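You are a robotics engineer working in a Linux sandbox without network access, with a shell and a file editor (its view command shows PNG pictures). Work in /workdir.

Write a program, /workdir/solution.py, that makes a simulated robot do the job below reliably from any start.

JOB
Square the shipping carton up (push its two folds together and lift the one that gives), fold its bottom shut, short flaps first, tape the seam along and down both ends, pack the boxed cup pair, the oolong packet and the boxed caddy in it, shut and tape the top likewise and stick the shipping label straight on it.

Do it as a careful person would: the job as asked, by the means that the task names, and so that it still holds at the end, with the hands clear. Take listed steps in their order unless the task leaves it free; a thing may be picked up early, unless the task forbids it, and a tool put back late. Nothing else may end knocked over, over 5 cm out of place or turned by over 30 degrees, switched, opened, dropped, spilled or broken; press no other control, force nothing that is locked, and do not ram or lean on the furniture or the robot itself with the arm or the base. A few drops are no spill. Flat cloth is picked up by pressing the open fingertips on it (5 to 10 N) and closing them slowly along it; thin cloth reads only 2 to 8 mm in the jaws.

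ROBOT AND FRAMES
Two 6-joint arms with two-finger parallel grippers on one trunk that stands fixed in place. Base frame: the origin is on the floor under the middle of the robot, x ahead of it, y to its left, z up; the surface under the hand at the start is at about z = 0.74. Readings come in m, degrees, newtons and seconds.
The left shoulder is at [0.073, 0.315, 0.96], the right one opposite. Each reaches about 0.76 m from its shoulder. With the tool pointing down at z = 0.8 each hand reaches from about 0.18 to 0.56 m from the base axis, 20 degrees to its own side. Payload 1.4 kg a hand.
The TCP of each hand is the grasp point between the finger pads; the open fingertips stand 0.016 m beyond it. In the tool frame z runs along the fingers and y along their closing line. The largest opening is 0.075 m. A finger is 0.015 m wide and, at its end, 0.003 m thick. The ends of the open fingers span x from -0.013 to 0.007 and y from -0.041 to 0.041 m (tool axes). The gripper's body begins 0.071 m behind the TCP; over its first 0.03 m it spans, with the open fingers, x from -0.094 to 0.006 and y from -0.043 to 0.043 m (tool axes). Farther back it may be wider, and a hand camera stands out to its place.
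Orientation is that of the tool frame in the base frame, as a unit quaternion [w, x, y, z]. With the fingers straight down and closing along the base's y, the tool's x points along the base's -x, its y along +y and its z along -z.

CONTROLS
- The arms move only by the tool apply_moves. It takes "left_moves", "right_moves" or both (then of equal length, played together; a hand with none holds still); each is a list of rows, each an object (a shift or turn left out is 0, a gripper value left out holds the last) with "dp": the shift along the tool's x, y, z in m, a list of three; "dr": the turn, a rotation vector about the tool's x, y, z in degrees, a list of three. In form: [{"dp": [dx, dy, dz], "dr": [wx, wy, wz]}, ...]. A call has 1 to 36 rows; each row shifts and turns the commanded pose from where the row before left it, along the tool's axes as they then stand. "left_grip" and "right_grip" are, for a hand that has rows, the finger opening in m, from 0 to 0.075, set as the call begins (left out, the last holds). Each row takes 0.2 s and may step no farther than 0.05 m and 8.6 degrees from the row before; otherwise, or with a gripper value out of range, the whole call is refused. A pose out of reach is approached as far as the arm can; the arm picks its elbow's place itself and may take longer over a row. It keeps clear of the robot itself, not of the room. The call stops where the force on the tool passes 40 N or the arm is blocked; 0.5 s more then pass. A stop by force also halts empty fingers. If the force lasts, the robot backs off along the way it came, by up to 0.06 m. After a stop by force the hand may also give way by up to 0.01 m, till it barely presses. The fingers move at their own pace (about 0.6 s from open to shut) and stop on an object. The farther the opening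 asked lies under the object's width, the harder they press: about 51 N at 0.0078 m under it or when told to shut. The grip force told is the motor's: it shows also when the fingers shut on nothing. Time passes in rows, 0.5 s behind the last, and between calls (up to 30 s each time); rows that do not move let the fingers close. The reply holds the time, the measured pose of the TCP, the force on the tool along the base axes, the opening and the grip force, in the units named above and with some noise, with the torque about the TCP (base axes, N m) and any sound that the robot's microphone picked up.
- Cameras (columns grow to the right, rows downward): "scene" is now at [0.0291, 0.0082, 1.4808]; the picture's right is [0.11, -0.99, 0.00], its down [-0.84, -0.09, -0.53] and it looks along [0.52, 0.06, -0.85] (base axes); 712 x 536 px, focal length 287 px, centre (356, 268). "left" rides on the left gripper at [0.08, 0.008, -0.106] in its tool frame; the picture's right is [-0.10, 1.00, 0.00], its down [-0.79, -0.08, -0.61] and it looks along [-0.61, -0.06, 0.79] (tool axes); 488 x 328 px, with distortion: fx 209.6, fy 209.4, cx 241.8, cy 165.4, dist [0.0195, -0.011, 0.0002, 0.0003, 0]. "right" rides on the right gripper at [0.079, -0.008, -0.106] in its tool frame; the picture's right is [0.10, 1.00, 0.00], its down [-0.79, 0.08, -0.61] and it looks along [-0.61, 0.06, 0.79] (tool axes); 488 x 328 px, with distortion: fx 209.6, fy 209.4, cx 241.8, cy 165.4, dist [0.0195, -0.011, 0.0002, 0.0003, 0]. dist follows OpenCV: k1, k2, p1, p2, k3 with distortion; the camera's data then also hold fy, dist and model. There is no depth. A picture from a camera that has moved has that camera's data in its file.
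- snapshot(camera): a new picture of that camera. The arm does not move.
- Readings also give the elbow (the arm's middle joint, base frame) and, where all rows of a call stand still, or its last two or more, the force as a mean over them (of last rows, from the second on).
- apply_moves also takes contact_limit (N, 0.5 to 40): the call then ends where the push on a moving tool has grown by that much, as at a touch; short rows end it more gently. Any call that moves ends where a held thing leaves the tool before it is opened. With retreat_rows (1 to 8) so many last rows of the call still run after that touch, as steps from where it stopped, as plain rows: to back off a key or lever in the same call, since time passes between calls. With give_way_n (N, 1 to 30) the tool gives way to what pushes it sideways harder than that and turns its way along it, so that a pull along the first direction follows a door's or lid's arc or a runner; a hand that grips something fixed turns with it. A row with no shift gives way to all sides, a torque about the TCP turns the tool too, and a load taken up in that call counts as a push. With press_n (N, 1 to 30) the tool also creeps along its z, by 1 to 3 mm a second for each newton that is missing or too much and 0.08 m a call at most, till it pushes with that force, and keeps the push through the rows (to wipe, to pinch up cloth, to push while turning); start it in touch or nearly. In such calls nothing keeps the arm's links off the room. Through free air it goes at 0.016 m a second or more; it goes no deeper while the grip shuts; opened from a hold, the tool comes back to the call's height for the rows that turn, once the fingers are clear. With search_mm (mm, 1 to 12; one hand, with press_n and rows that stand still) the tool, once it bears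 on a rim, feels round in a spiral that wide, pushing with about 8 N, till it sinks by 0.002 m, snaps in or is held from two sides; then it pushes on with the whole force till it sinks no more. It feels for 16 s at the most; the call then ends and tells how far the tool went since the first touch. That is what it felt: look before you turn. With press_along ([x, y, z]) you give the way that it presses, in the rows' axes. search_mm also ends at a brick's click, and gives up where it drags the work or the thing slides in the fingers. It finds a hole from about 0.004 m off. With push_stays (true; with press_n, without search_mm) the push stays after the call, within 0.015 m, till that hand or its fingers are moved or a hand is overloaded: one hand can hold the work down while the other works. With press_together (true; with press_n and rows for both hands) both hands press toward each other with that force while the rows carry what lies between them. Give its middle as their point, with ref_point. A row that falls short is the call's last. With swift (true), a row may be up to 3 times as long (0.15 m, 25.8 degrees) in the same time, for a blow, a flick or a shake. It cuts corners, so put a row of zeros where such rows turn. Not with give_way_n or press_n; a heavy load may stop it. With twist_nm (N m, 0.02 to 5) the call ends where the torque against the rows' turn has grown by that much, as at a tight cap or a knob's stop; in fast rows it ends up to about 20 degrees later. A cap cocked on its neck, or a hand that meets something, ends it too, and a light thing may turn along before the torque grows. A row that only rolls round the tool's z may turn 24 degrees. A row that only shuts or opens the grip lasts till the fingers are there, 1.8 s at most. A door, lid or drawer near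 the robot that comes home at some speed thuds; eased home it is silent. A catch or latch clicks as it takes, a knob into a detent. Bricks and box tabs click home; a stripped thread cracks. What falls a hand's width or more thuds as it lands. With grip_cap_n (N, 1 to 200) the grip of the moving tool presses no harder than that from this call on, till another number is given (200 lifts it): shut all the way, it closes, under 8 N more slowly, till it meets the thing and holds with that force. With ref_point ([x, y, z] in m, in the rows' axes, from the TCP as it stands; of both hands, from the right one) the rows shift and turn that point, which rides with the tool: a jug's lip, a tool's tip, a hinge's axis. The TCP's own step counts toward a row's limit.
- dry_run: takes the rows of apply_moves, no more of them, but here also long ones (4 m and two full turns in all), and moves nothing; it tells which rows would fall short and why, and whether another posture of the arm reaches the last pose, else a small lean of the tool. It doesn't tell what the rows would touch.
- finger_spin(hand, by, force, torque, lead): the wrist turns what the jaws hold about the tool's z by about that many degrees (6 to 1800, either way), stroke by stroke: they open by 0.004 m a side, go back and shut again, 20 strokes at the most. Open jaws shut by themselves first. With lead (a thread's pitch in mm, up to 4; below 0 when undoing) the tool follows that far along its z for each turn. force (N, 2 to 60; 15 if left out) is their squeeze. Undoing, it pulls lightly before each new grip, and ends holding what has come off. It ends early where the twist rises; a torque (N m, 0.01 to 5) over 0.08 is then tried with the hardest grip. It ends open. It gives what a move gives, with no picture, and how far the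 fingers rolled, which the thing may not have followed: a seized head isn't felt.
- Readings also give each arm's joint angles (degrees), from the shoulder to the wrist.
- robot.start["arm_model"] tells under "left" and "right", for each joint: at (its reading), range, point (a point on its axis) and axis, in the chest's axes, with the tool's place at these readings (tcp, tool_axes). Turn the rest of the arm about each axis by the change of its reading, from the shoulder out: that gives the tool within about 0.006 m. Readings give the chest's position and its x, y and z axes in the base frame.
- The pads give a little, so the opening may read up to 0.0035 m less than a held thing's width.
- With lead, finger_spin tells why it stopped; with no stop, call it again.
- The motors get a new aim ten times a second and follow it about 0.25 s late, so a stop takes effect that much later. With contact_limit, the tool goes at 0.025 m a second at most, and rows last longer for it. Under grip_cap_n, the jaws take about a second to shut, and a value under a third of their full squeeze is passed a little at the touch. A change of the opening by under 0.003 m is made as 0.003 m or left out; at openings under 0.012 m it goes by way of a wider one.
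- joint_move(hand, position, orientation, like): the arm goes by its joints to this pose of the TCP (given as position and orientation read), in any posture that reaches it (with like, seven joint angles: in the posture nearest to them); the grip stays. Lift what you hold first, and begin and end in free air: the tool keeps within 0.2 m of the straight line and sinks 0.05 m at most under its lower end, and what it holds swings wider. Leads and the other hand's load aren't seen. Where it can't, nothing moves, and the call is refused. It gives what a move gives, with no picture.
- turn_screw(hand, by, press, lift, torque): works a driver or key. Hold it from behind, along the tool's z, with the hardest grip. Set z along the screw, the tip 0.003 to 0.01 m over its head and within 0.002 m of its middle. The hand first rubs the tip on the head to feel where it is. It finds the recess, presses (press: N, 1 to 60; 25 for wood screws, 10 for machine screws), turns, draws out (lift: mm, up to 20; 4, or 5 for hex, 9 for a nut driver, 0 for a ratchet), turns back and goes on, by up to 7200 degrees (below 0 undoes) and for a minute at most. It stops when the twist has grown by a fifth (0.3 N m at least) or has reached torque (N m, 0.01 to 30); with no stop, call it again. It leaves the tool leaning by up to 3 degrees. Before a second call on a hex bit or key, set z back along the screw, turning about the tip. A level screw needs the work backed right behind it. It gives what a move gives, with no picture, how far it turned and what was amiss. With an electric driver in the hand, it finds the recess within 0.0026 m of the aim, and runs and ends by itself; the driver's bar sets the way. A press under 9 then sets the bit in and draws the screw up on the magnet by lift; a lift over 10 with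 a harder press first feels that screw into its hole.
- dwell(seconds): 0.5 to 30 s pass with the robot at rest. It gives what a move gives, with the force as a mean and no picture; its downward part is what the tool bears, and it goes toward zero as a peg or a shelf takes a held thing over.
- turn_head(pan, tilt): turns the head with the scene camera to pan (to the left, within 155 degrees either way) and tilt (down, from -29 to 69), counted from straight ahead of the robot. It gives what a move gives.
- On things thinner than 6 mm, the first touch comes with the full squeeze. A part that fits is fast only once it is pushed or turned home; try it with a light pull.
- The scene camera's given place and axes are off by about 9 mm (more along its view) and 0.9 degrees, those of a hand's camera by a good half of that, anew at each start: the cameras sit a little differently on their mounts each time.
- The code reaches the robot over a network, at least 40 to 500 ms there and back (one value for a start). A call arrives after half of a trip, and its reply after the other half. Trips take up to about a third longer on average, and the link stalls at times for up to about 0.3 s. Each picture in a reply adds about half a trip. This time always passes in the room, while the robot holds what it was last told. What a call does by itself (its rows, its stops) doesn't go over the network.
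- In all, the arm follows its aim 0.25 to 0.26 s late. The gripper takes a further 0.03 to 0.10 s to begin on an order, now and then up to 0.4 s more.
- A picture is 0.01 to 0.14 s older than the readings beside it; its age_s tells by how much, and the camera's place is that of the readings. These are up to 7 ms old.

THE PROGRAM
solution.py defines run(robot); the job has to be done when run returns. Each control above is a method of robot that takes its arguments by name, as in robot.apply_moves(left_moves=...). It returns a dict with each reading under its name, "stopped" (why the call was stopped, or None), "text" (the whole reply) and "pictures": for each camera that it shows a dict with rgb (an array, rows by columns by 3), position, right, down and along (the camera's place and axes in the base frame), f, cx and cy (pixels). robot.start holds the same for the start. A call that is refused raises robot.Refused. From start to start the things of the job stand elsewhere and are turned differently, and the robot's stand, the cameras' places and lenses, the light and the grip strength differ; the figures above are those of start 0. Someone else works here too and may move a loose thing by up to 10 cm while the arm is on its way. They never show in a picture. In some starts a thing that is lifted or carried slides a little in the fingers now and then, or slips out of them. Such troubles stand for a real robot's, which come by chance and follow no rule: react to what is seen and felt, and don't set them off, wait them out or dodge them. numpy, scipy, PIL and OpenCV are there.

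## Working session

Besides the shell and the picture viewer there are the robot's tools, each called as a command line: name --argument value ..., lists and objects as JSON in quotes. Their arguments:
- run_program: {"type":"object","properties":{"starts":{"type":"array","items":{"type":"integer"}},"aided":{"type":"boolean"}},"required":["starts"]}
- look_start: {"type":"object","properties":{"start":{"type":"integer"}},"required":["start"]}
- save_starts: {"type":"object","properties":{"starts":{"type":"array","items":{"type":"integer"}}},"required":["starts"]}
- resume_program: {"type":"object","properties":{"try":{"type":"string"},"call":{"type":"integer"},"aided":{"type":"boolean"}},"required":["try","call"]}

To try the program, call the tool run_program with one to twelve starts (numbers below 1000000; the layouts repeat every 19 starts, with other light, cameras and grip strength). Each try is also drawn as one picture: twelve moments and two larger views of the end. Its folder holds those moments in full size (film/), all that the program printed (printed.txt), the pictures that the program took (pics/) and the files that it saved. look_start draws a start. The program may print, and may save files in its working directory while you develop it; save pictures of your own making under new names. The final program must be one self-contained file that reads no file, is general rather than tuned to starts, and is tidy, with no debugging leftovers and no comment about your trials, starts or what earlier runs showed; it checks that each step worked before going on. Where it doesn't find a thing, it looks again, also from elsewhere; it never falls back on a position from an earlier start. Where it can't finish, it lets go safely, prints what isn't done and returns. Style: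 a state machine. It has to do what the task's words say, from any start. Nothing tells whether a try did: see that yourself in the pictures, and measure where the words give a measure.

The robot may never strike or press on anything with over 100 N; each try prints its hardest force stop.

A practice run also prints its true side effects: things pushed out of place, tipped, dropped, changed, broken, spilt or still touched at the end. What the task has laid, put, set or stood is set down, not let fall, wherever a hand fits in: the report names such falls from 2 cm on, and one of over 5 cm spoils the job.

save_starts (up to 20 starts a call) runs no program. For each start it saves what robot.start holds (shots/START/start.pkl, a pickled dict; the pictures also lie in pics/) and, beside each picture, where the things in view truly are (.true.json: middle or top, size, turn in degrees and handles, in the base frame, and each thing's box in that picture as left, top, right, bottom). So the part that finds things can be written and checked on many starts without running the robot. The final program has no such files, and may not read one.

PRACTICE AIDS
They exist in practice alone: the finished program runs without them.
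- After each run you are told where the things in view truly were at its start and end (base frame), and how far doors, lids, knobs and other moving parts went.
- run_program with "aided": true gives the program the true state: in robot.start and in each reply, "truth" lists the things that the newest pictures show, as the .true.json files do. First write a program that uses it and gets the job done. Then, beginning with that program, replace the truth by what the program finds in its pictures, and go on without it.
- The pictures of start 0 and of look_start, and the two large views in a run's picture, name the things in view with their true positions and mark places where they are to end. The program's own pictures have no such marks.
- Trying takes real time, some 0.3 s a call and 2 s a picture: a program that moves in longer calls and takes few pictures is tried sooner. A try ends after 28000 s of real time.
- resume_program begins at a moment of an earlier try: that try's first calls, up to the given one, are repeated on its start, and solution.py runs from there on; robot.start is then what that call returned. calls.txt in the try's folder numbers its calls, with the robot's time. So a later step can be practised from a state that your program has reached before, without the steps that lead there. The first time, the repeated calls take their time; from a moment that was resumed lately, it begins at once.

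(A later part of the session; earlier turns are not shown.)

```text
truly, at the start (base frame, m): shipping carton middle [0.314, 0.033, 0.742], turned -90.0 degrees; boxed cup pair middle [0.307, 0.403, 0.759], turned -68.0 degrees; shipping carton inside top [0.272, 0.033, 0.813], turned -90.0 degrees; oolong packet middle [0.216, 0.206, 0.757], turned -74.0 degrees; boxed caddy middle [0.419, 0.283, 0.76], turned 53.0 degrees; shipping label middle [0.537, -0.267, 0.815], turned -90.0 degrees; shipping carton back bottom flap middle [0.23, -0.107, 0.751], turned to 0.0 degrees (shut 90.0, open 0.0); shipping carton front bottom flap middle [0.23, 0.033, 0.742], turned to 0.0 degrees (shut 90.0, open 0.0); shipping carton left bottom flap middle [0.234, 0.063, 0.748], turned to 0.0 degrees (shut 90.0, open 0.0); shipping carton back wall middle [0.313, -0.107, 0.751], turned to 178.0 degrees (shut 90.0, open 0.0); shipping carton left wall middle [0.314, 0.063, 0.748], turned to 2.0 degrees (shut 90.0, open 0.0); shipping carton back top flap middle [0.397, -0.107, 0.751], turned to 0.0 degrees (shut 90.0, open 0.0); shipping carton front top flap middle [0.398, 0.033, 0.742], turned to 0.0 degrees (shut 90.0, open 0.0); shipping carton left top flap middle [0.394, 0.063, 0.748], turned to 0.0 degrees (shut 90.0, open 0.0); carton leaflet middle [0.559, 0.095, 0.886], turned -88.0 degrees; red tape gun middle [0.323, -0.274, 0.769], turned 2.0 degrees
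truly, at the end (base frame, m): shipping carton middle [0.43, -0.055, 0.79], turned -85.0 degrees; shipping label middle [0.32, -0.061, 0.84], turned 4.0 degrees; tasting cup middle [0.14, -0.5, 0.754], turned 90.0 degrees; tasting cup middle [0.22, -0.5, 0.754], turned 90.0 degrees; millstone lid middle [0.245, 0.51, 0.752], turned 90.0 degrees; tasting cup middle [0.3, -0.5, 0.754], turned 90.0 degrees; infuser basket middle [0.235, 0.6, 0.758], turned 90.0 degrees; tasting cup middle [0.14, -0.58, 0.754], turned 90.0 degrees; tasting cup middle [0.22, -0.58, 0.754], turned 90.0 degrees; millstone bowl middle [0.375, 0.524, 0.771], turned -30.0 degrees; red tape gun middle [0.325, -0.271, 0.769], turned 2.0 degrees; tasting cup middle [0.3, -0.58, 0.754], turned 90.0 degrees; little teapot middle [0.389, -0.544, 0.765], turned -82.0 degrees; shipping carton right wall middle [0.368, -0.163, 0.79], turned to 89.9 degrees (shut 90.0, open 0.0); shipping carton right top flap middle [0.365, -0.127, 0.834], turned to 89.8 degrees (shut 90.0, open 0.0); brewer cup middle [0.465, 0.58, 0.754], turned 90.0 degrees
truly, parts that move: shipping carton back bottom flap turns from 90 (shut) to 0 (open) degrees: 0 at the start, -2.3 to 90.3 on the way, 90 at the end; shipping carton front bottom flap turns from 90 (shut) to 0 (open) degrees: 0 at the start, 0 to 90.4 on the way, 90 at the end; shipping carton left bottom flap turns from 90 (shut) to 0 (open) degrees: 0 at the start, -0.1 to 105.7 on the way, 89.6 at the end; shipping carton back wall turns from 90 (shut) to 0 (open) degrees: 178 at the start, 45 to 178 on the way, 90.1 at the end; shipping carton left wall turns from 90 (shut) to 0 (open) degrees: 2 at the start, 2 to 135 on the way, 89.9 at the end; shipping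 carton back top flap turns from 90 (shut) to 0 (open) degrees: 0 at the start, -9.2 to 90.3 on the way, 90.1 at the end; shipping carton front top flap turns from 90 (shut) to 0 (open) degrees: 0 at the start, -10.6 to 90.3 on the way, 90.2 at the end; shipping carton left top flap turns from 90 (shut) to 0 (open) degrees: 0 at the start, 0 to 101.3 on the way, 89.8 at the end
squaring the carton: the oolong packet is not where it was
squaring the carton: what the left hand held has slipped out
folding the bottom: what the left hand held has slipped out
the carton is packed, taped and labelled

start 109: the program ran to its end; ended at 1416 s after 782 calls; force stops 0; side effects: none; picture: runs/101_start109/film.png
truly, at the start (base frame, m): shipping carton middle [0.324, 0.212, 0.742], turned -60.0 degrees; boxed cup pair middle [0.287, 0.46, 0.759], turned -79.0 degrees; shipping carton inside top [0.287, 0.191, 0.813], turned -60.0 degrees; oolong packet middle [0.381, 0.47, 0.757], turned 79.0 degrees; boxed caddy middle [0.541, 0.418, 0.76], turned 18.0 degrees; shipping label middle [0.577, -0.243, 0.815], turned -89.0 degrees; shipping carton left wall middle [0.309, 0.238, 0.748], turned to 2.0 degrees (shut 90.0, open 0.0); shipping carton left bottom flap middle [0.239, 0.198, 0.748], turned to 0.0 degrees (shut 90.0, open 0.0); shipping carton back bottom flap middle [0.321, 0.049, 0.751], turned to 0.0 degrees (shut 90.0, open 0.0); shipping carton left top flap middle [0.378, 0.279, 0.748], turned to 0.0 degrees (shut 90.0, open 0.0); shipping carton front bottom flap middle [0.251, 0.17, 0.742], turned to 0.0 degrees (shut 90.0, open 0.0); shipping carton front top flap middle [0.396, 0.254, 0.742], turned to 0.0 degrees (shut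 90.0, open 0.0); shipping carton back wall middle [0.394, 0.091, 0.751], turned to 178.0 degrees (shut 90.0, open 0.0); red tape gun middle [0.379, -0.19, 0.769], turned 0.0 degrees; shipping carton back top flap middle [0.466, 0.133, 0.751], turned to 0.0 degrees (shut 90.0, open 0.0); millstone lid middle [0.295, 0.61, 0.752], turned 90.0 degrees
truly, at the end (base frame, m): shipping carton middle [0.479, 0.031, 0.79], turned -85.0 degrees; shipping label middle [0.368, 0.026, 0.84], turned 6.0 degrees; tasting cup middle [0.19, -0.4, 0.754], turned 90.0 degrees; tasting cup middle [0.27, -0.4, 0.754], turned 90.0 degrees; tasting cup middle [0.19, -0.48, 0.754], turned 90.0 degrees; tasting cup middle [0.27, -0.48, 0.754], turned 90.0 degrees; tasting cup middle [0.35, -0.4, 0.754], turned 90.0 degrees; tasting cup middle [0.35, -0.48, 0.754], turned 90.0 degrees; millstone lid middle [0.295, 0.61, 0.752], turned 90.0 degrees; little teapot middle [0.439, -0.443, 0.765], turned -82.0 degrees; millstone bowl middle [0.425, 0.624, 0.771], turned -30.0 degrees; little teapot lid middle [0.445, -0.56, 0.754], turned 90.0 degrees; red tape gun middle [0.381, -0.188, 0.769], turned 0.0 degrees; infuser basket middle [0.285, 0.7, 0.758], turned 90.0 degrees; shipping carton left wall middle [0.397, 0.126, 0.79], turned to 90.0 degrees (shut 90.0, open 0.0); lined presentation box middle [0.28, -0.7, 0.759], turned -90.0 degrees
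truly, parts that move: shipping carton left wall turns from 90 (shut) to 0 (open) degrees: 2 at the start, 2 to 135 on the way, 90 at the end; shipping carton left bottom flap turns from 90 (shut) to 0 (open) degrees: 0 at the start, 0 to 106.1 on the way, 89.7 at the end; shipping carton back bottom flap turns from 90 (shut) to 0 (open) degrees: 0 at the start, -1.4 to 90.3 on the way, 90 at the end; shipping carton left top flap turns from 90 (shut) to 0 (open) degrees: 0 at the start, 0 to 101.3 on the way, 89.8 at the end; shipping carton front bottom flap turns from 90 (shut) to 0 (open) degrees: 0 at the start, -1.4 to 90.3 on the way, 90 at the end; shipping carton front top flap turns from 90 (shut) to 0 (open) degrees: 0 at the start, -4.1 to 90.3 on the way, 90.1 at the end; shipping carton back wall turns from 90 (shut) to 0 (open) degrees: 178 at the start, 45 to 178 on the way, 90 at the end; shipping carton back top flap turns from 90 (shut) to 0 (open) degrees: 0 at the start, 0 to 90.3 on the way, 90.1 at the end
the carton is packed, taped and labelled

start 110: the program ran to its end; ended at 1450 s after 840 calls; force stops 0; side effects: none; picture: runs/101_start110/film.png
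truly, at the start (base frame, m): shipping carton middle [0.402, 0.172, 0.742], turned -78.0 degrees; boxed cup pair middle [0.343, 0.381, 0.759], turned 157.0 degrees; shipping carton inside top [0.361, 0.163, 0.813], turned -78.0 degrees; oolong packet middle [0.322, 0.499, 0.757], turned -164.0 degrees; boxed caddy middle [0.521, 0.469, 0.76], turned -132.0 degrees; shipping label middle [0.633, -0.228, 0.815], turned -89.0 degrees; shipping carton back bottom flap middle [0.35, 0.017, 0.751], turned to 0.0 degrees (shut 90.0, open 0.0); shipping carton front bottom flap middle [0.32, 0.154, 0.742], turned to 0.0 degrees (shut 90.0, open 0.0); shipping carton left bottom flap middle [0.317, 0.184, 0.748], turned to 0.0 degrees (shut 90.0, open 0.0); shipping carton back wall middle [0.432, 0.035, 0.751], turned to 178.0 degrees (shut 90.0, open 0.0); shipping carton left wall middle [0.395, 0.201, 0.748], turned to 2.0 degrees (shut 90.0, open 0.0); shipping carton left top flap middle [0.473, 0.218, 0.748], turned to 0.0 degrees (shut 90.0, open 0.0); shipping carton back top flap middle [0.513, 0.053, 0.751], turned to 0.0 degrees (shut 90.0, open 0.0); shipping carton front top flap middle [0.484, 0.19, 0.742], turned to 0.0 degrees (shut 90.0, open 0.0); red tape gun middle [0.427, -0.182, 0.769], turned 2.0 degrees; millstone lid middle [0.345, 0.61, 0.752], turned 90.0 degrees
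truly, at the end (base frame, m): shipping carton middle [0.5, 0.036, 0.79], turned -84.0 degrees; shipping label middle [0.391, 0.026, 0.84], turned 7.0 degrees; tasting cup middle [0.24, -0.4, 0.754], turned 90.0 degrees; tasting cup middle [0.24, -0.48, 0.754], turned 90.0 degrees; tasting cup middle [0.32, -0.4, 0.754], turned 90.0 degrees; tasting cup middle [0.32, -0.48, 0.754], turned 90.0 degrees; tasting cup middle [0.4, -0.4, 0.754], turned 90.0 degrees; tasting cup middle [0.4, -0.48, 0.754], turned 90.0 degrees; millstone lid middle [0.345, 0.61, 0.752], turned 90.0 degrees; little teapot middle [0.489, -0.444, 0.765], turned -82.0 degrees; shipping carton left wall middle [0.417, 0.129, 0.79], turned to 90.0 degrees (shut 90.0, open 0.0); red tape gun middle [0.428, -0.181, 0.769], turned 2.0 degrees; lined presentation box middle [0.33, -0.7, 0.759], turned -90.0 degrees; shipping carton left top flap middle [0.421, 0.094, 0.834], turned to 89.8 degrees (shut 90.0, open 0.0); little teapot lid middle [0.495, -0.56, 0.754], turned 90.0 degrees; millstone bowl middle [0.475, 0.624, 0.771], turned -30.0 degrees
truly, parts that move: shipping carton back bottom flap turns from 90 (shut) to 0 (open) degrees: 0 at the start, 0 to 90.3 on the way, 90 at the end; shipping carton front bottom flap turns from 90 (shut) to 0 (open) degrees: 0 at the start, 0 to 90.3 on the way, 90 at the end; shipping carton left bottom flap turns from 90 (shut) to 0 (open) degrees: 0 at the start, 0 to 105.9 on the way, 89.7 at the end; shipping carton back wall turns from 90 (shut) to 0 (open) degrees: 178 at the start, 45 to 178 on the way, 90 at the end; shipping carton left wall turns from 90 (shut) to 0 (open) degrees: 2 at the start, 2 to 135 on the way, 90 at the end; shipping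 carton left top flap turns from 90 (shut) to 0 (open) degrees: 0 at the start, 0 to 101.3 on the way, 89.8 at the end; shipping carton back top flap turns from 90 (shut) to 0 (open) degrees: 0 at the start, 0 to 90.3 on the way, 90.1 at the end; shipping carton front top flap turns from 90 (shut) to 0 (open) degrees: 0 at the start, -3.8 to 90.3 on the way, 90.1 at the end
the carton is packed, taped and labelled

start 111: the program ran to its end; ended at 1944 s after 918 calls; force stops 0; side effects: none; picture: runs/101_start111/film.png
truly, at the start (base frame, m): shipping carton middle [0.313, 0.048, 0.742], turned -106.0 degrees; boxed cup pair middle [0.254, 0.289, 0.759], turned 83.0 degrees; shipping carton inside top [0.273, 0.06, 0.813], turned -106.0 degrees; oolong packet middle [0.356, 0.345, 0.757], turned 109.0 degrees; boxed caddy middle [0.406, 0.223, 0.76], turned -2.0 degrees; shipping label middle [0.532, -0.317, 0.815], turned -94.0 degrees; shipping carton back wall middle [0.275, -0.086, 0.751], turned to 178.0 degrees (shut 90.0, open 0.0); shipping carton back bottom flap middle [0.195, -0.064, 0.751], turned to 0.0 degrees (shut 90.0, open 0.0); shipping carton back top flap middle [0.356, -0.109, 0.751], turned to 0.0 degrees (shut 90.0, open 0.0); shipping carton front bottom flap middle [0.233, 0.071, 0.742], turned to 0.0 degrees (shut 90.0, open 0.0); shipping carton left wall middle [0.322, 0.077, 0.748], turned to 2.0 degrees (shut 90.0, open 0.0); shipping carton left bottom flap middle [0.245, 0.099, 0.748], turned to 0.0 degrees (shut 90.0, open 0.0); shipping carton front top flap middle [0.394, 0.025, 0.742], turned to 0.0 degrees (shut 90.0, open 0.0); shipping carton left top flap middle [0.398, 0.055, 0.748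], turned to 0.0 degrees (shut 90.0, open 0.0); carton leaflet middle [0.551, 0.131, 0.886], turned -86.0 degrees; millstone bowl middle [0.375, 0.524, 0.771], turned -30.0 degrees
truly, at the end (base frame, m): shipping carton middle [0.436, -0.074, 0.79], turned -85.0 degrees; shipping label middle [0.327, -0.082, 0.84], turned 5.0 degrees; tasting cup middle [0.22, -0.5, 0.754], turned 90.0 degrees; millstone lid middle [0.245, 0.51, 0.752], turned 90.0 degrees; tasting cup middle [0.14, -0.5, 0.754], turned 90.0 degrees; tasting cup middle [0.3, -0.5, 0.754], turned 90.0 degrees; red tape gun middle [0.333, -0.294, 0.769], turned -2.0 degrees; tasting cup middle [0.22, -0.58, 0.754], turned 90.0 degrees; millstone bowl middle [0.375, 0.524, 0.771], turned -30.0 degrees; infuser basket middle [0.235, 0.6, 0.758], turned 90.0 degrees; tasting cup middle [0.14, -0.58, 0.754], turned 90.0 degrees; tasting cup middle [0.3, -0.58, 0.754], turned 90.0 degrees; little teapot middle [0.389, -0.543, 0.765], turned -82.0 degrees; shipping carton right wall middle [0.373, -0.181, 0.79], turned to 89.9 degrees (shut 90.0, open 0.0); shipping carton right top flap middle [0.37, -0.146, 0.834], turned to 89.8 degrees (shut 90.0, open 0.0); crank handle middle [0.235, 0.679, 0.77], turned 90.0 degrees
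truly, parts that move: shipping carton back wall turns from 90 (shut) to 0 (open) degrees: 178 at the start, 45 to 178 on the way, 90.1 at the end; shipping carton back bottom flap turns from 90 (shut) to 0 (open) degrees: 0 at the start, 0 to 90.3 on the way, 90 at the end; shipping carton back top flap turns from 90 (shut) to 0 (open) degrees: 0 at the start, 0 to 90.3 on the way, 90.2 at the end; shipping carton front bottom flap turns from 90 (shut) to 0 (open) degrees: 0 at the start, 0 to 90.3 on the way, 90 at the end; shipping carton left wall turns from 90 (shut) to 0 (open) degrees: 2 at the start, 2 to 135 on the way, 89.9 at the end; shipping carton left bottom flap turns from 90 (shut) to 0 (open) degrees: 0 at the start, 0 to 106 on the way, 89.7 at the end; shipping carton front top flap turns from 90 (shut) to 0 (open) degrees: 0 at the start, -4.2 to 90.3 on the way, 90.1 at the end; shipping carton left top flap turns from 90 (shut) to 0 (open) degrees: 0 at the start, 0 to 101.3 on the way, 89.8 at the end
packing: what the left hand held has slipped out
packing: what the left hand held has slipped out
the carton is packed, taped and labelled

start 114: the program ran to its end; ended at 1755 s after 846 calls; force stops 0; side effects: none; picture: runs/101_start114/film.png
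truly, at the start (base frame, m): shipping carton middle [0.422, 0.078, 0.742], turned -93.0 degrees; boxed cup pair middle [0.329, 0.247, 0.759], turned 157.0 degrees; shipping carton inside top [0.38, 0.08, 0.813], turned -93.0 degrees; oolong packet middle [0.51, 0.299, 0.757], turned -54.0 degrees; boxed caddy middle [0.57, 0.409, 0.76], turned 164.0 degrees; shipping carton back bottom flap middle [0.331, -0.058, 0.751], turned to 0.0 degrees (shut 90.0, open 0.0); infuser basket middle [0.335, 0.6, 0.758], turned 90.0 degrees; crank handle middle [0.335, 0.679, 0.77], turned 90.0 degrees; millstone lid middle [0.345, 0.51, 0.752], turned 90.0 degrees; shipping carton back wall middle [0.415, -0.062, 0.751], turned to 178.0 degrees (shut 90.0, open 0.0); parts holder middle [0.335, 0.725, 0.757], turned -90.0 degrees; shipping carton front bottom flap middle [0.338, 0.082, 0.742], turned to 0.0 degrees (shut 90.0, open 0.0); shipping carton left bottom flap middle [0.343, 0.112, 0.748], turned to 0.0 degrees (shut 90.0, open 0.0); millstone bowl middle [0.475, 0.524, 0.771], turned -30.0 degrees; shipping carton back top flap middle [0.499, -0.066, 0.751], turned to 0.0 degrees (shut 90.0, open 0.0); shipping carton left wall middle [0.423, 0.108, 0.748], turned to 2.0 degrees (shut 90.0, open 0.0)
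truly, at the end (base frame, m): shipping carton middle [0.479, 0.001, 0.79], turned -85.0 degrees; shipping label middle [0.37, -0.008, 0.84], turned 6.0 degrees; tasting cup middle [0.24, -0.5, 0.754], turned 90.0 degrees; tasting cup middle [0.32, -0.5, 0.754], turned 90.0 degrees; tasting cup middle [0.24, -0.58, 0.754], turned 90.0 degrees; millstone lid middle [0.345, 0.51, 0.752], turned 90.0 degrees; tasting cup middle [0.32, -0.58, 0.754], turned 90.0 degrees; tasting cup middle [0.4, -0.5, 0.754], turned 90.0 degrees; infuser basket middle [0.335, 0.6, 0.758], turned 90.0 degrees; tasting cup middle [0.4, -0.58, 0.754], turned 90.0 degrees; red tape gun middle [0.43, -0.278, 0.769], turned 3.0 degrees; millstone bowl middle [0.475, 0.524, 0.771], turned -30.0 degrees; little teapot middle [0.489, -0.544, 0.765], turned -82.0 degrees; shipping carton right wall middle [0.416, -0.107, 0.79], turned to 90.0 degrees (shut 90.0, open 0.0); shipping carton right top flap middle [0.413, -0.072, 0.834], turned to 89.8 degrees (shut 90.0, open 0.0); shipping carton left wall middle [0.398, 0.096, 0.79], turned to 90.0 degrees (shut 90.0, open 0.0)
truly, parts that move: shipping carton back bottom flap turns from 90 (shut) to 0 (open) degrees: 0 at the start, -1.5 to 90.3 on the way, 90 at the end; shipping carton back wall turns from 90 (shut) to 0 (open) degrees: 178 at the start, 45 to 178 on the way, 90 at the end; shipping carton front bottom flap turns from 90 (shut) to 0 (open) degrees: 0 at the start, 0 to 90.4 on the way, 90 at the end; shipping carton left bottom flap turns from 90 (shut) to 0 (open) degrees: 0 at the start, 0 to 105.5 on the way, 89.7 at the end; shipping carton back top flap turns from 90 (shut) to 0 (open) degrees: 0 at the start, 0 to 90.3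 on the way, 90.1 at the end; shipping carton left wall turns from 90 (shut) to 0 (open) degrees: 2 at the start, 2 to 135 on the way, 90 at the end; shipping carton left top flap turns from 90 (shut) to 0 (open) degrees: 0 at the start, 0 to 101.4 on the way, 89.8 at the end; shipping carton front top flap turns from 90 (shut) to 0 (open) degrees: 0 at the start, -5.5 to 90.3 on the way, 90.1 at the end
the carton is packed, taped and labelled

start 115: the program ran to its end; ended at 1651 s after 844 calls; force stops 0; side effects: none; picture: runs/101_start115/film.png
truly, at the start (base frame, m): shipping carton middle [0.427, -0.006, 0.742], turned -76.0 degrees; boxed cup pair middle [0.467, 0.31, 0.759], turned 175.0 degrees; shipping carton inside top [0.386, -0.016, 0.813], turned -76.0 degrees; oolong packet middle [0.515, 0.208, 0.757], turned 43.0 degrees; boxed caddy middle [0.577, 0.317, 0.76], turned 152.0 degrees; infuser basket middle [0.385, 0.55, 0.758], turned 90.0 degrees; crank handle middle [0.385, 0.629, 0.77], turned 90.0 degrees; shipping carton back bottom flap middle [0.379, -0.162, 0.751], turned to 0.0 degrees (shut 90.0, open 0.0); shipping carton front bottom flap middle [0.346, -0.026, 0.742], turned to 0.0 degrees (shut 90.0, open 0.0); millstone lid middle [0.395, 0.46, 0.752], turned 90.0 degrees; shipping carton left bottom flap middle [0.342, 0.004, 0.748], turned to 0.0 degrees (shut 90.0, open 0.0); shipping carton back wall middle [0.461, -0.142, 0.751], turned to 178.0 degrees (shut 90.0, open 0.0); parts holder middle [0.385, 0.675, 0.757], turned -90.0 degrees; shipping carton left wall middle [0.42, 0.023, 0.748], turned to 2.0 degrees (shut 90.0, open 0.0); millstone bowl middle [0.525, 0.474, 0.771], turned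 -30.0 degrees; shipping carton back top flap middle [0.542, -0.122, 0.751], turned to 0.0 degrees (shut 90.0, open 0.0)
truly, at the end (base frame, m): shipping carton middle [0.503, -0.091, 0.79], turned -86.0 degrees; shipping label middle [0.393, -0.097, 0.84], turned 5.0 degrees; tasting cup middle [0.29, -0.55, 0.754], turned 90.0 degrees; tasting cup middle [0.37, -0.55, 0.754], turned 90.0 degrees; millstone lid middle [0.395, 0.46, 0.752], turned 90.0 degrees; infuser basket middle [0.385, 0.55, 0.758], turned 90.0 degrees; tasting cup middle [0.29, -0.63, 0.754], turned 90.0 degrees; shipping carton right top flap middle [0.436, -0.163, 0.834], turned to 89.8 degrees (shut 90.0, open 0.0); shipping carton right wall middle [0.439, -0.198, 0.79], turned to 90.0 degrees (shut 90.0, open 0.0); tasting cup middle [0.37, -0.63, 0.754], turned 90.0 degrees; tasting cup middle [0.45, -0.55, 0.754], turned 90.0 degrees; crank handle middle [0.385, 0.629, 0.77], turned 90.0 degrees; red tape gun middle [0.489, -0.34, 0.769], turned 0.0 degrees; shipping carton back top flap middle [0.395, -0.1, 0.838], turned to 90.1 degrees (shut 90.0, open 0.0); shipping carton back wall middle [0.36, -0.102, 0.79], turned to 90.0 degrees (shut 90.0, open 0.0); millstone bowl middle [0.525, 0.474, 0.771], turned -30.0 degrees
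truly, parts that move: shipping carton back bottom flap turns from 90 (shut) to 0 (open) degrees: 0 at the start, 0 to 90.3 on the way, 90 at the end; shipping carton front bottom flap turns from 90 (shut) to 0 (open) degrees: 0 at the start, 0 to 90.3 on the way, 90 at the end; shipping carton left bottom flap turns from 90 (shut) to 0 (open) degrees: 0 at the start, 0 to 105.9 on the way, 89.7 at the end; shipping carton back wall turns from 90 (shut) to 0 (open) degrees: 178 at the start, 45 to 178 on the way, 90 at the end; shipping carton left wall turns from 90 (shut) to 0 (open) degrees: 2 at the start, 2 to 135 on the way, 90 at the end; shipping carton back top flap turns from 90 (shut) to 0 (open) degrees: 0 at the start, 0 to 90.3 on the way, 90.1 at the end; shipping carton left top flap turns from 90 (shut) to 0 (open) degrees: 0 at the start, 0 to 101.3 on the way, 89.8 at the end; shipping carton front top flap turns from 90 (shut) to 0 (open) degrees: 0 at the start, -4.3 to 90.3 on the way, 90.1 at the end
packing: what the left hand held has slipped out
the carton is packed, taped and labelled
```

```bash
cd /workdir; for d in runs/101_*; do echo "== $d"; grep -E "SETBACK|MISS|>> .*stopped| tape [#.]" $d/log.txt | sed 's/  */ /g; s/^\([0-9]*\) t[0-9]*/\1/' | grep -v "held thing left" | cut -c1-110 | awk '{ if ($2=="tape") printf "%s ", $3; else printf "\n%s\n", $0 }' | grep -v '^$'; echo; done 2>&1 | grep -v '^$' | head -90
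```

```text
== runs/101_start101
################## ######### ################### ######### ################### ######### ################### ######### 
== runs/101_start103
84 MISS approach:1863/take m0.10 n104 moved [0 0 0] boxed cup pair at [347 402 759] 148 | err [-28 -56 0] yaw 
84 SETBACK square the boxed cup pair is not where it was
################### ######### ### ################### ######### ######### ################### ######### ## ################### ######### ######### 
== runs/101_start104
################### ######### ################### ######### #### ################### ######### ######### 
== runs/101_start105
################### ######### ################### ######### ### ################### ######### ######### 
== runs/101_start106
################### ######### # ################### ######### ## 
675 >> tape_seam:2544/tape_top stopped in row 21 (right hand): the arm was blocked; the commanded pose is now 
################### ######### ######### 
== runs/101_start107
################### ######### ################### ######### ################### ######### # ################### ######### ######### 
== runs/101_start108
125 MISS approach:1863/drag m0.18 n38 moved [0 0 0] oolong packet at [215 203 757] 107 | err [-1 -1 0] yaw 1 t
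125 SETBACK square the oolong packet is not where it was
139 MISS approach:1863/drag m0.18 n39 moved [0 0 0] oolong packet at [214 204 757] 106 | err [-3 -0 0] yaw 0 t
149 MISS look_round:1856/drag m0.19 n32 moved [0 0 0] oolong packet at [274 204 757] 106 | err [-30 5 0] yaw -
159 SETBACK square what the left hand held has slipped out
279 SETBACK fold_bottom what the left hand held has slipped out
################### ######### ### ################### ######### ######### ################### ######### ## ################### ######### ######### 
== runs/101_start109
################### ######### ######### ################### ######### ######### 
== runs/101_start110
################### ######### ######### ################### ######### ######### 
== runs/101_start111
################### ######### ######### 
513 SETBACK pack what the left hand held has slipped out
614 SETBACK pack what the left hand held has slipped out
################### ######### ######### 
== runs/101_start114
229 >> push_flap:2485/fold_flaps stopped in row 3 (right hand): the arm was blocked (hand on something outside
################### ######### #### ################ ######### ######### 
== runs/101_start115
################### ######### ################### ######### 
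515 SETBACK pack what the left hand held has slipped out
################## ######### ######### 
```

View /workdir/runs/101_start108/film.png

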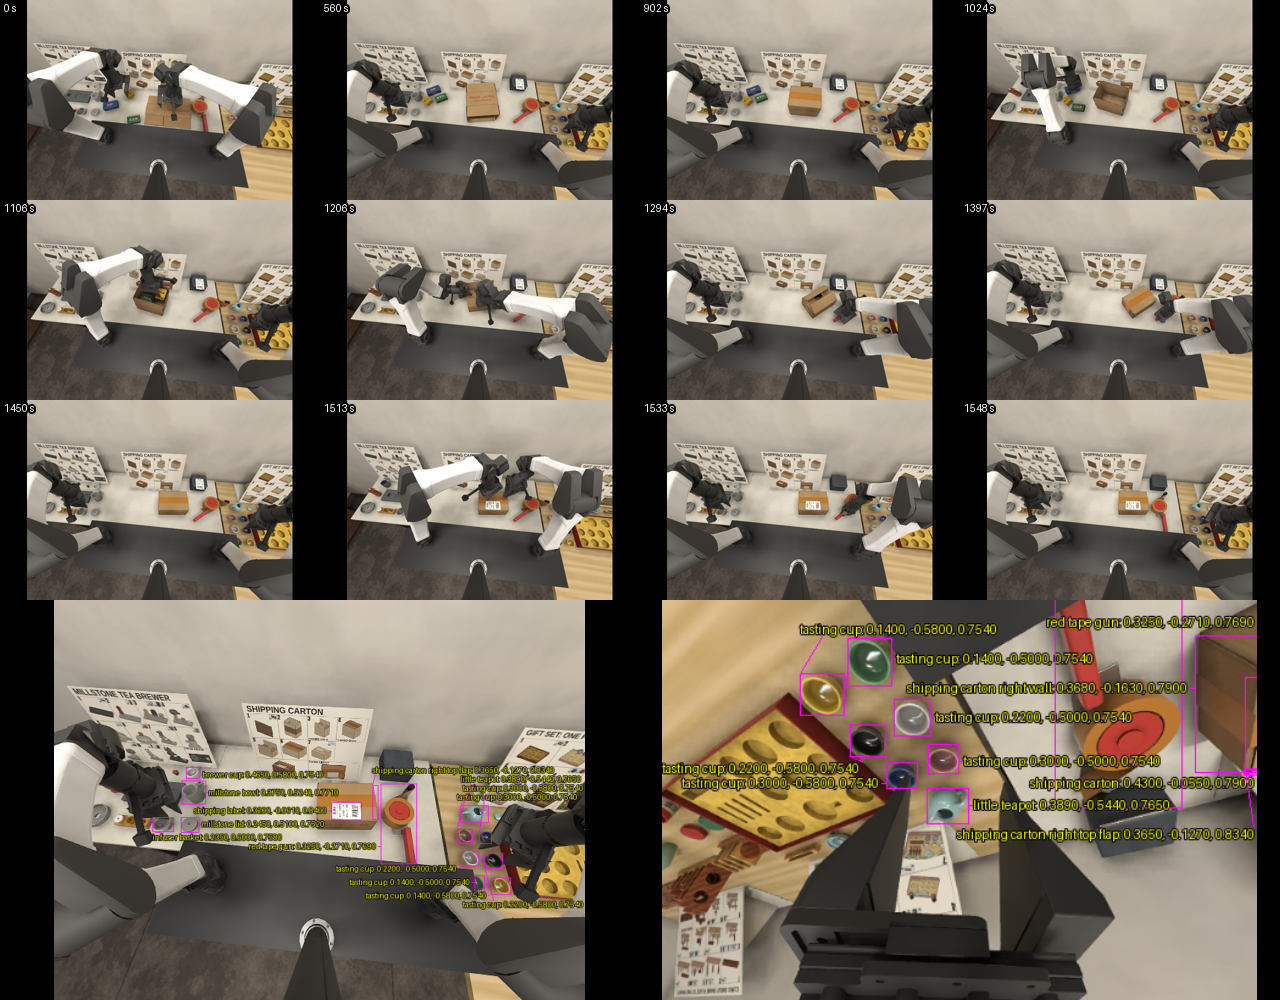

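```bash
cd /workdir; ./build.sh; cat build.sh; cat src/p1* src/p3*
```

```text
#!/bin/bash
# build.sh [extra files]
cd /workdir; cat src/p[0-9]*.py "$@" > solution.py; python3 -m py_compile solution.py
"""Set up, pack, tape and label a shipping carton with two arms.

The program first calibrates arms and cameras against each other and maps the table.  A state
machine (class Job) then works through the steps; each state looks, acts, checks its result and
names the next state.  Lengths are in m, angles in degrees, forces in N.  A pose is a pair
(position, rotation matrix) in the base frame.
"""
import collections
import contextlib
import copy
import itertools
import math
import re

import cv2
import numpy as np
from scipy import ndimage
from scipy.linalg import block_diag
from scipy.sparse.csgraph import connected_components
from scipy.spatial.transform import Rotation

# ---------------------------------------------------------------- geometry

HANDS = ('left', 'right')
SIDE = {'left': 1, 'right': -1}
OTHER = {'left': 'right', 'right': 'left'}
TABLE = .74
EYE = np.eye(3)


class Setback(Exception):
    """A step did not work; the state machine looks again and decides how to go on."""
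    weight = 1


class Mishap(Setback):
    """A thing was moved or has slipped, which says little about the step."""
    weight = .3


class Cramped(Mishap):
    """There is no room to move a good."""


def vec(*x):
    return np.array(x, float)


def unit(v):
    return np.asarray(v, float) / np.linalg.norm(v)


def sin(a):
    return math.sin(math.radians(a))


def cos(a):
    return math.cos(math.radians(a))


def acos(x):
    return math.degrees(math.acos(min(1, max(-1, x))))


def wrap(a, period=360):
    return (a + period / 2) % period - period / 2


def Rx(a):
    return vec([1, 0, 0], [0, cos(a), -sin(a)], [0, sin(a), cos(a)])


def Ry(a):
    return vec([cos(a), 0, sin(a)], [0, 1, 0], [-sin(a), 0, cos(a)])


def Rz(a):
    return vec([cos(a), -sin(a), 0], [sin(a), cos(a), 0], [0, 0, 1])


def rotvec(R):
    return Rotation.from_matrix(R).as_rotvec(degrees=True)


def rotmat(v):
    return cv2.Rodrigues(np.radians(v))[0]


def heading(v):
    return math.degrees(math.atan2(v[1], v[0]))


def frame(x, y, yaw, z=0.):
    return vec(x, y, z), Rz(yaw)


def on(F, pose):
    """A pose given in the frame F, in the base frame."""
    return F[0] + F[1] @ pose[0], F[1] @ pose[1]


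def inverse(F):
    return -F[1].T @ F[0], F[1].T


def shifted(pose, d):
    return pose[0] + d, pose[1]


def raised(pose, dz):
    return shifted(pose, vec(0, 0, dz))


def blend(a, b, n):
    """n even steps from pose a to pose b."""
    turn = rotvec(a[1].T @ b[1])
    return [(a[0] + (b[0] - a[0]) * k / n, a[1] @ rotmat(turn * k / n)) for k in range(1, n + 1)]


def apart(a, b, step, turn):
    """How far two poses lie apart, in units of a step or a turn."""
    return max(np.linalg.norm(b[0] - a[0]) / step, acos((np.trace(a[1].T @ b[1]) - 1) / 2) / turn)


def steps(a, b, step, turn):
    return max(1, math.ceil(apart(a, b, step, turn)))


# ---------------------------------------------------------------- arm model

DOWN = np.diag([-1., 1, -1])
TIP = vec(-.003, 0, .016)
WRIST_TO_TCP = vec(.044, 0, .1663)
UPPER_ARM, FOREARM, WRIST_LINK = .264, vec(-.06, 0, .245), .074
LIMITS = vec([-148, 173], [-88, 118], [2, 175], [-88, 88], [2, 178], [-118, 118])
STIFFNESS = vec(80, 80, 80, 10, 10, 10)        # N m per radian


def pointing(azimuth, tilt):
    """Fingers tilted from straight down toward an azimuth, with the camera on the lower side."""
    return Rz(azimuth) @ Ry(-tilt) @ DOWN


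def tips(p, R, point=TIP):
    """The TCP's pose that puts a point of the tool (the fingertips) at p."""
    return np.asarray(p, float) - R @ point, R


# Balls (x, y, z, radius) that cover the links.
FINGER = vec(*[(x, y, z, r) for xs, y, z, r in (((.002, -.008), .001, .012, .004),
                                                ((0, -.016, -.032), .004, -.008, .006),
                                                ((-.002, -.027, -.052), .008, -.032, .01),
                                                ((-.004, -.04, -.075), .014, -.058, .014)) for x in xs])
PALM = vec(*[(x, y, -.082, .019) for x in (-.074, -.04, -.006) for y in (-.028, .028)], (-.044, 0, -.118, .034))
CAMERA_POST = vec((.02, .01, -.118, .012), (.05, .011, -.117, .011), (.088, .012, -.118, .02))
UPPER = vec(*[(0, 0, z, r) for z, r in ((.09, .046), (.15, .048), (.21, .066), (.264, .064))])
FORE = vec(*[(-.06, 0, z, r) for z, r in ((.03, .042), (.1, .034), (.17, .032), (.245, .04))])
WRIST = vec((0, 0, .03, .034), (0, 0, .074, .036), (-.056, 0, .07, .034))


class Chain:
    """The links and joints of one arm."""

    def __init__(self, hand):
        self.side, self.base, self.limits = SIDE[hand], frame(.06, .3 * SIDE[hand], 0, .96), LIMITS

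    def links(self, q):
        """Frames of the upper arm, forearm, wrist link and tool."""
        s = self.side
        R1 = self.base[1] @ Rz(-s * q[0])
        p1, R2 = self.base[0] + .02 * R1[:, 0], R1 @ Ry(q[1])
        p2, R3 = p1 + UPPER_ARM * R2[:, 2], R2 @ Ry(q[2])
        p3, R4 = p2 + R3 @ FOREARM, R3 @ Ry(q[3])
        R = R4 @ Rx(-s * q[4]) @ Ry(q[5]) @ Rx(90 * s)
        return (p1, R2), (p2, R3), (p3, R4), (p3 + WRIST_LINK * R4[:, 2] + R @ WRIST_TO_TCP, R)

    def fk(self, q):
        return self.links(q)[3]

    def ik(self, pose):
        """Joint angles for a pose, and the margin to the nearest limit (degrees, or mm of reach)."""
        s, (p, R) = self.side, on(inverse(self.base), pose)
        w = p - R @ WRIST_TO_TCP
        azimuth = heading(w)
        M = Rz(-azimuth) @ R @ Rx(-90 * s)
        pitch = (heading((-s * M[2, 1], -s * M[0, 1])) + 60) % 360 - 60
        r, z = math.hypot(w[0], w[1]) - .02 - WRIST_LINK * sin(pitch), w[2] - WRIST_LINK * cos(pitch)
        a, b, d = UPPER_ARM, math.hypot(*FOREARM), math.hypot(r, z)
        bend = acos((d * d - a * a - b * b) / (2 * a * b))
        q2 = heading((z, r)) - heading((a + b * cos(bend), b * sin(bend)))
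        q3 = bend + heading((FOREARM[2], -FOREARM[0]))
        q = vec(-s * azimuth, q2, q3, pitch - q2 - q3, acos(M[1, 1]), heading((s * M[1, 2], -s * M[1, 0])))
        return q, min((q - self.limits[:, 0]).min(), (self.limits[:, 1] - q).min(), (a + b - d) * 1000)

    def torques(self, q, force, point):
        """Joint torques of a force at a point of the tool."""
        upper, fore, wrist, tool = self.links(q)
        s, centre = self.side, wrist[0] + WRIST_LINK * wrist[1][:, 2]
        axes = vec(-s * self.base[1][:, 2], upper[1][:, 1], fore[1][:, 1], wrist[1][:, 1], -s * wrist[1][:, 0],
                   -s * tool[1][:, 2])
        places = vec(self.base[0], upper[0], fore[0], wrist[0], centre, centre)
        return (np.cross(tool[0] + tool[1] @ point - places, force) * axes).sum(1)

    def ball_groups(self, q, width):
        """Balls that cover the arm and its hand, in convex groups."""
        upper, fore, wrist, tool = self.links(q)
        finger = FINGER + (0, width / 2, 0, 0)
        return [placed(F, b) for F, b in ((upper, UPPER), (fore, FORE), (wrist, WRIST), (tool, PALM), (tool, finger),
                                          (tool, finger * (1, -1, 1, 1)), (tool, CAMERA_POST * (1, self.side, 1, 1)))]


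def placed(F, spheres):
    out = spheres.copy()
    out[:, :3] = F[0] + spheres[:, :3] @ F[1].T
    return out


def box(F, low, high):
    """An obstacle: the box between two corners given in the frame F."""
    low, high = vec(*low), vec(*high)
    return F[0] + F[1] @ (low + high) / 2, F[1], (high - low) / 2


def corners(obstacle):
    centre, axes, half = obstacle
    return centre + vec(*itertools.product((-1, 1), repeat=3)) * half @ axes.T


class Room:
    """Obstacles: boxes, and perhaps a function that gives the distance of points from further ones."""

    def __init__(self, boxes, field=None):
        self.boxes, self.field = boxes, field
        self.centres, self.axes, self.halves = (np.array(x) for x in zip(*boxes))

    def __add__(self, boxes):
        return Room(self.boxes + boxes, self.field)

    def gap(self, spheres):
        """The least distance of balls from the obstacles."""
        d = np.abs((spheres[None, :, :3] - self.centres[:, None]) @ self.axes) - self.halves[:, None]
        d = (np.sqrt((np.maximum(d, 0) ** 2).sum(2)) + np.minimum(d.max(2), 0)).min(0)
        return ((np.minimum(d, self.field(spheres[:, :3])) if self.field else d) - spheres[:, 3]).min()


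def ball_gap(a, b):
    return (np.linalg.norm(a[:, None, :3] - b[None, :, :3], axis=2) - a[:, None, 3] - b[None, :, 3]).min()

# ---------------------------------------------------------------- cameras and calibration


def camera_pose(picture):
    u, _, vt = np.linalg.svd(np.column_stack([picture['right'], picture['down'], picture['along']]))
    return vec(*picture['position']), u @ vt


def looking(eye, target, roll=0, lift=18):
    """The pose of a hand's camera that has the target so many degrees from its axis, away from the fingers."""
    d = unit(target - eye)
    right = unit(np.cross((0, 0, 1), d))
    return eye, np.column_stack([right, np.cross(d, right), d]) @ Rz(roll) @ Rx(-lift)


class View:
    """A picture with the pose and lens of its camera."""

    def __init__(self, name, picture, pose, white):
        self.name, self.rgb, self.pose, self.white = name, picture['rgb'], pose, white
        self.focal, self.centre = vec(picture['f'], picture.get('fy', picture['f'])), vec(picture['cx'], picture['cy'])
        self.k1, self.k2 = picture.get('dist', (0, 0))[:2]
        self.hidden, self.tints = None, {}

    def stretch(self, x):
        r2 = np.minimum((x * x).sum(-1, keepdims=True), 3)
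        return 1 + r2 * (self.k1 + self.k2 * r2)

    def depth(self, points):
        return (points - self.pose[0]) @ self.pose[1][:, 2]

    def pixels(self, points):
        c = (points - self.pose[0]) @ self.pose[1]
        x = c[..., :2] / np.maximum(c[..., 2:], .01)
        return x * self.stretch(x) * self.focal + self.centre

    def plane(self, pixels):
        """Where the rays of pixels pass the plane 1 m before the camera, in its axes."""
        x = (pixels - self.centre) / self.focal
        x = x / self.stretch(x / self.stretch(x))
        return np.concatenate([x, np.ones_like(x[..., :1])], -1)

    def at_height(self, pixels, z):
        d = self.plane(pixels) @ self.pose[1].T
        return self.pose[0] + d * (z - self.pose[0][2]) / d[..., 2:]

    def cover(self, solids):
        """The pixels that convex solids, given by their corners, cover."""
        mask = np.zeros(self.rgb.shape[:2], np.uint8)
        for corners in solids:
            corners = corners[self.depth(corners) > .015]
            if len(corners) > 2:
                hull = cv2.convexHull(np.round(np.clip(self.pixels(corners), -3000, 3000) * 8).astype(np.int32))
                cv2.fillConvexPoly(mask, hull, 1, shift=3)
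        return mask > 0

    def sample(self, image, pixels):
        grid = pixels.reshape(len(pixels), -1, 2).astype(np.float32)
        return cv2.remap(image, grid, None, cv2.INTER_LINEAR, borderMode=cv2.BORDER_REPLICATE).reshape(
            pixels.shape[:-1] + image.shape[2:])


def near_zone(focus):
    """Obstacles that fence in the space in which an arm can move before the table is mapped."""
    return Room([box(BASE, (-1, -1, 0), (1, 1, .865))]) + [box(frame(0, 0, heading(focus) + a), (far, -1, 0), (1, 1, 1.04))
                                                           for a, far in ((-45, .6), (-15, .5), (10, .5), (45, .7))]


def calibration_poses(arm, mount, focus, count):
    """Safe and much different postures in which the hand's camera sees the focus, as a tour."""
    rng, found, fence = np.random.default_rng(1), [], near_zone(focus)
    for _ in range(6000):
        eye = rng.uniform((.15, -.25, .9), (.45, .4, 1.25)) * (1, arm.side, 1)
        pose = on(looking(eye, focus + rng.normal(0, .05, 3), rng.uniform(-140, 140), 14), inverse(mount))
        q, margin = arm.ik(pose)
        if margin > 10 and q[1] > -45 and 35 < q[4] < 145:
            spheres = arm.balls(q)
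            if min(fence.gap(spheres), BODY.gap(spheres[5:]) - .02, (spheres[:, 1] * arm.side).min() + .12) > .015:
                found.append(q)
    found, chosen = np.array(found), [REST]
    for _ in range(count):
        spread = np.linalg.norm((found[:, None] - chosen) * (2, 1.5, 1.5, 1, 1, .7), axis=2).min(1)
        chosen.append(found[spread.argmax()])
    tour = [chosen.pop(0)]
    while chosen:
        tour.append(chosen.pop(min(range(len(chosen)), key=lambda i: abs(chosen[i] - tour[-1]).max())))
    return [arm.fk(q) for q in tour[1:]]


def features(view):
    """Rays and descriptors of the marked points in a picture."""
    grey = cv2.resize(cv2.cvtColor(view.rgb, cv2.COLOR_RGB2GRAY), None, fx=2, fy=2, interpolation=cv2.INTER_CUBIC)
    keys, marks = cv2.SIFT_create(3000, contrastThreshold=.02).detectAndCompute(grey, 255 - 255 * cv2.resize(
        view.hidden.astype(np.uint8), grey.shape[::-1], interpolation=cv2.INTER_NEAREST))
    return view.plane((cv2.KeyPoint_convert(keys) + .25) / 2 - .5), np.sqrt(marks / marks.sum(1, keepdims=True))


def matches(a, b, seen_a, seen_b):
    """Pairs of features that show the same point in two views."""
    likeness = seen_a[1] @ seen_b[1].T
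    i, j = np.arange(len(likeness)), likeness.argmax(1)
    best, mutual = likeness[i, j], likeness.argmax(0)[j] == i
    likeness[i, j] = 0
    keep = mutual & (1 - best < .64 * (1 - likeness.max(1)))
    i, j = i[keep], j[keep]
    ra, rb, base = seen_a[0][i] @ a.pose[1].T, seen_b[0][j] @ b.pose[1].T, b.pose[0] - a.pose[0]
    normal = np.cross(ra, rb)
    size = np.linalg.norm(normal, axis=1) + 1e-9
    far = [(np.cross(base, r) * normal).sum(1) / size ** 2 for r in (ra, rb)]
    keep = (abs(normal @ base) / size < .05) & (np.minimum(*far) > .05) & (np.maximum(*far) < 1.5)
    i, j = i[keep], j[keep]
    if len(i) >= 10:
        _, keep = cv2.findEssentialMat(seen_a[0][i, :2], seen_b[0][j, :2], EYE, cv2.RANSAC, .999, 1.2 / 210)
        if keep is not None and keep.sum() >= 10:
            return zip(i[keep[:, 0] > 0], j[keep[:, 0] > 0])
    return []


def tracks(views):
    """For every sighting of a point that three views or more show: the view, the point and the ray."""
    seen, parent, groups = [features(v) for v in views], {}, {}

    def root(k, i):
        key = k, *np.round(seen[k][0][i], 4)
        while parent.setdefault(key, key) != key:
            key = parent[key]
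        return key

    for a, b in itertools.combinations(range(len(views)), 2):
        for i, j in matches(views[a], views[b], seen[a], seen[b]):
            parent[root(a, i)] = root(b, j)
    for key in parent:
        top = key
        while parent[top] != top:
            top = parent[top]
        groups.setdefault(top, []).append(key)
    groups = [g for g in groups.values() if len({key[0] for key in g}) == len(g) >= 3]
    table = np.array([(n, *key) for n, g in enumerate(groups) for key in g]).reshape(-1, 5)
    return table[:, 1].astype(int), table[:, 0].astype(int), table[:, 2:]


def adjust(views, sightings, poses_of, spread):
    """Bundle adjustment: the values x (0 +- spread) for which the camera poses poses_of(x) explain all sightings.

    Also gives the points, and for every sighting how many pixels it is off.
    """
    view, point, rays = sightings
    count, x = point.max() + 1, np.zeros(len(spread))
    focal = np.array([v.focal[0] for v in views])[view, None]

    def stacked(x):
        return [np.array(part) for part in zip(*poses_of(x))]

    def total(values, index, size):
        out = np.zeros((size,) + values.shape[1:])
        np.add.at(out, index, values)
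        return out

    P, R = stacked(x)
    d = np.einsum('nij,nj->ni', R[view], rays / np.linalg.norm(rays, axis=1, keepdims=True))
    across = EYE - d[:, :, None] * d[:, None]
    X = np.linalg.solve(total(across, point, count) + 1e-6 * EYE, total(across @ P[view, :, None], point, count))[..., 0]
    for k in range(24):
        P, R = stacked(x)
        if k % 8 == 0:
            B = np.array([np.c_[p - P, Rotation.from_matrix(r @ R.transpose(0, 2, 1)).as_rotvec()].ravel() / 1e-4
                          for p, r in map(stacked, x + 1e-4 * np.eye(len(x)))]).T
        v = X[point] - P[view]
        c = np.einsum('nji,nj->ni', R[view], v)
        z = np.maximum(c[:, 2:], .03)
        r = (c[:, :2] / z - rays[:, :2]) * focal
        off = np.linalg.norm(r, axis=1, keepdims=True)
        w = (c[:, 2:] > .03) / np.sqrt(1 + (off / max(.5, 20 * .7 ** k)) ** 2) / .6
        JX = np.concatenate([np.eye(2) / z[:, None], -(c[:, :2] / z ** 2)[..., None]], 2) * (focal * w)[..., None]
        JX = JX @ R[view].transpose(0, 2, 1)
        JC, r = np.concatenate([-JX, np.cross(JX, v[:, None])], 2), (r * w)[..., None]
        JXt, JCt = JX.transpose(0, 2, 1), JC.transpose(0, 2, 1)
        Vi, gx = np.linalg.inv(total(JXt @ JX, point, count) + 100 * EYE), total(JXt @ r, point, count)
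        W = total(JCt @ JX, point * len(views) + view, count * len(views)).reshape(count, -1, 3)
        S = block_diag(*total(JCt @ JC, view, len(views))) - np.tensordot(W @ Vi, W, ((0, 2), (0, 2)))
        g = total(JCt @ r, view, len(views)).ravel() - (W @ Vi @ gx).sum(0)[:, 0]
        dx = np.linalg.solve(B.T @ S @ B + np.diag(spread ** -2.), -B.T @ g - x / spread ** 2)
        x, X = x + dx, X - (Vi @ (gx + ((B @ dx) @ W)[..., None]))[..., 0]
    return x, X, off[:, 0]


def nudged(pose, x):
    """A pose shifted by x[:3] mm and turned by x[3:] degrees."""
    return on(pose, (x[:3] / 1000, rotmat(x[3:6])))


class Eyes:
    """Takes pictures with corrected camera poses and colours, and marks what the robot itself hides."""

    AROUND = vec(*[unit(d) for d in itertools.product((-1, 0, 1), repeat=3) if any(d)])

    def __init__(self, robot, arms):
        self.robot, self.arms = robot, arms
        pictures = robot.start['pictures']
        self.given = {h: on(inverse(arms[h].fk(arms[h].read)), camera_pose(pictures[h])) for h in HANDS}
        self.mount = dict(self.given)          # the pose of each hand's camera in its tool frame
        self.head = camera_pose(pictures['scene'])
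        self.white = {name: np.ones(3) for name in pictures}

    def look(self, name='scene'):
        picture, arms = self.robot.snapshot(camera=name)['pictures'][name], self.arms
        if name in HANDS:
            arms[name].read = arms[name].nominal.ik(on(camera_pose(picture), inverse(self.given[name])))[0]
        view = View(name, picture, on(arms[name].pose, self.mount[name]) if name in HANDS else self.head, self.white[name])
        solids = [corners(PLATE)]
        for h in HANDS:
            groups = arms[h].ball_groups(arms[h].q, arms[h].width)
            groups += [np.vstack([groups[2][1], groups[3][-1]])]
            for group in groups[3:6] if h == name else groups:
                radii = group[:, None, 3:] + (.002 if h == name else .005)
                solids.append((group[:, None, :3] + radii * self.AROUND).reshape(-1, 3))
        view.hidden = view.cover(solids)
        return view

    def calibrate(self, count=12):
        """Find the faults of joints and cameras from pictures of the bench.  Gives the views and the points seen."""
        arms, focus = self.arms, .6 * unit(self.head[1][:, 2] * (1, 1, 0)) + (0, 0, .83)
        fence, shots = near_zone(focus), []
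        arms.travel({h: arms[h].fk(REST) for h in HANDS}, fence, {h: 0 for h in HANDS})
        views = [self.look()]
        for h in HANDS:
            for pose in calibration_poses(arms[h], self.mount[h], focus, count):
                with contextlib.suppress(Setback):
                    arms.travel({h: pose}, fence)
                    views.append(self.look(h))
                    shots.append((h, arms[h].q, arms[h].lead.copy()))
            arms.park(fence, [h])
        return views, self.solve(views, shots)

    def solve(self, views, shots):
        def poses_of(x):
            fault, chance = dict(zip(HANDS, x[6:48].reshape(2, 21))), x[48:].reshape(-1, 6)
            return [nudged(self.head, x)] + [
                shifted(on(self.arms[h].fk(q + fault[h][:6] - fault[h][6:12] * lead + extra),
                           nudged(self.mount[h], fault[h][12:18])), fault[h][18:] / 1000)
                for (h, q, lead), extra in zip(shots, chance)]

        # for each arm: joint offsets, backlash, the camera's mount and the shoulder's place
        arm_spread = (.7, .5, .5, 3, 3, 3, .05, .04, .04, .08, .08, .08, 3.5, 3.5, 4.5, .4, .4, .4, 10, 5, 4)
        spread = np.r_[9, 9, 11, 1, .8, .8, arm_spread * 2, (.08, .08, .08, .15, .15, .15) * len(shots)]
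        sightings = tracks(views)
        if len(sightings[0]) < 300:
            raise Setback('the cameras see too little to calibrate by')
        x, points, off = adjust(views, sightings, poses_of, spread)
        if np.median(off) > .8:
            raise Setback('the calibration does not fit the pictures')
        for name in self.white:
            rgb = np.vstack([v.rgb[~v.hidden][::7] for v in views if v.name == name]).astype(float)
            rgb = rgb[(rgb.min(1) > np.percentile(rgb.min(1), 55)) & (rgb.max(1) < 250)]
            self.white[name] = np.median(rgb / rgb[:, 1:2], axis=0) * np.median(rgb[:, 1])
        for view, pose in zip(views, poses_of(x)):
            view.pose, view.white = pose, self.white[view.name]
        self.head = views[0].pose
        for h, fault in zip(HANDS, x[6:48].reshape(2, 21)):
            arm, self.mount[h] = self.arms[h], nudged(self.mount[h], fault[12:18])
            arm.offset, arm.backlash = arm.offset + fault[:6], arm.backlash + fault[6:12]
            arm.base, arm.limits = shifted(arm.base, fault[18:] / 1000), LIMITS + arm.offset[:, None]
            arm.aim = arm.pose
        return points[np.bincount(sightings[1], off < 1) >= 4]

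    def reframe(self, F, views):
        """Move everything that is known about the robot, and some views, by F."""
        self.head = on(F, self.head)
        for view in views:
            view.pose = on(F, view.pose)
        for h in HANDS:
            self.arms[h].base, self.arms[h].aim = on(F, self.arms[h].base), on(F, self.arms[h].aim)
```

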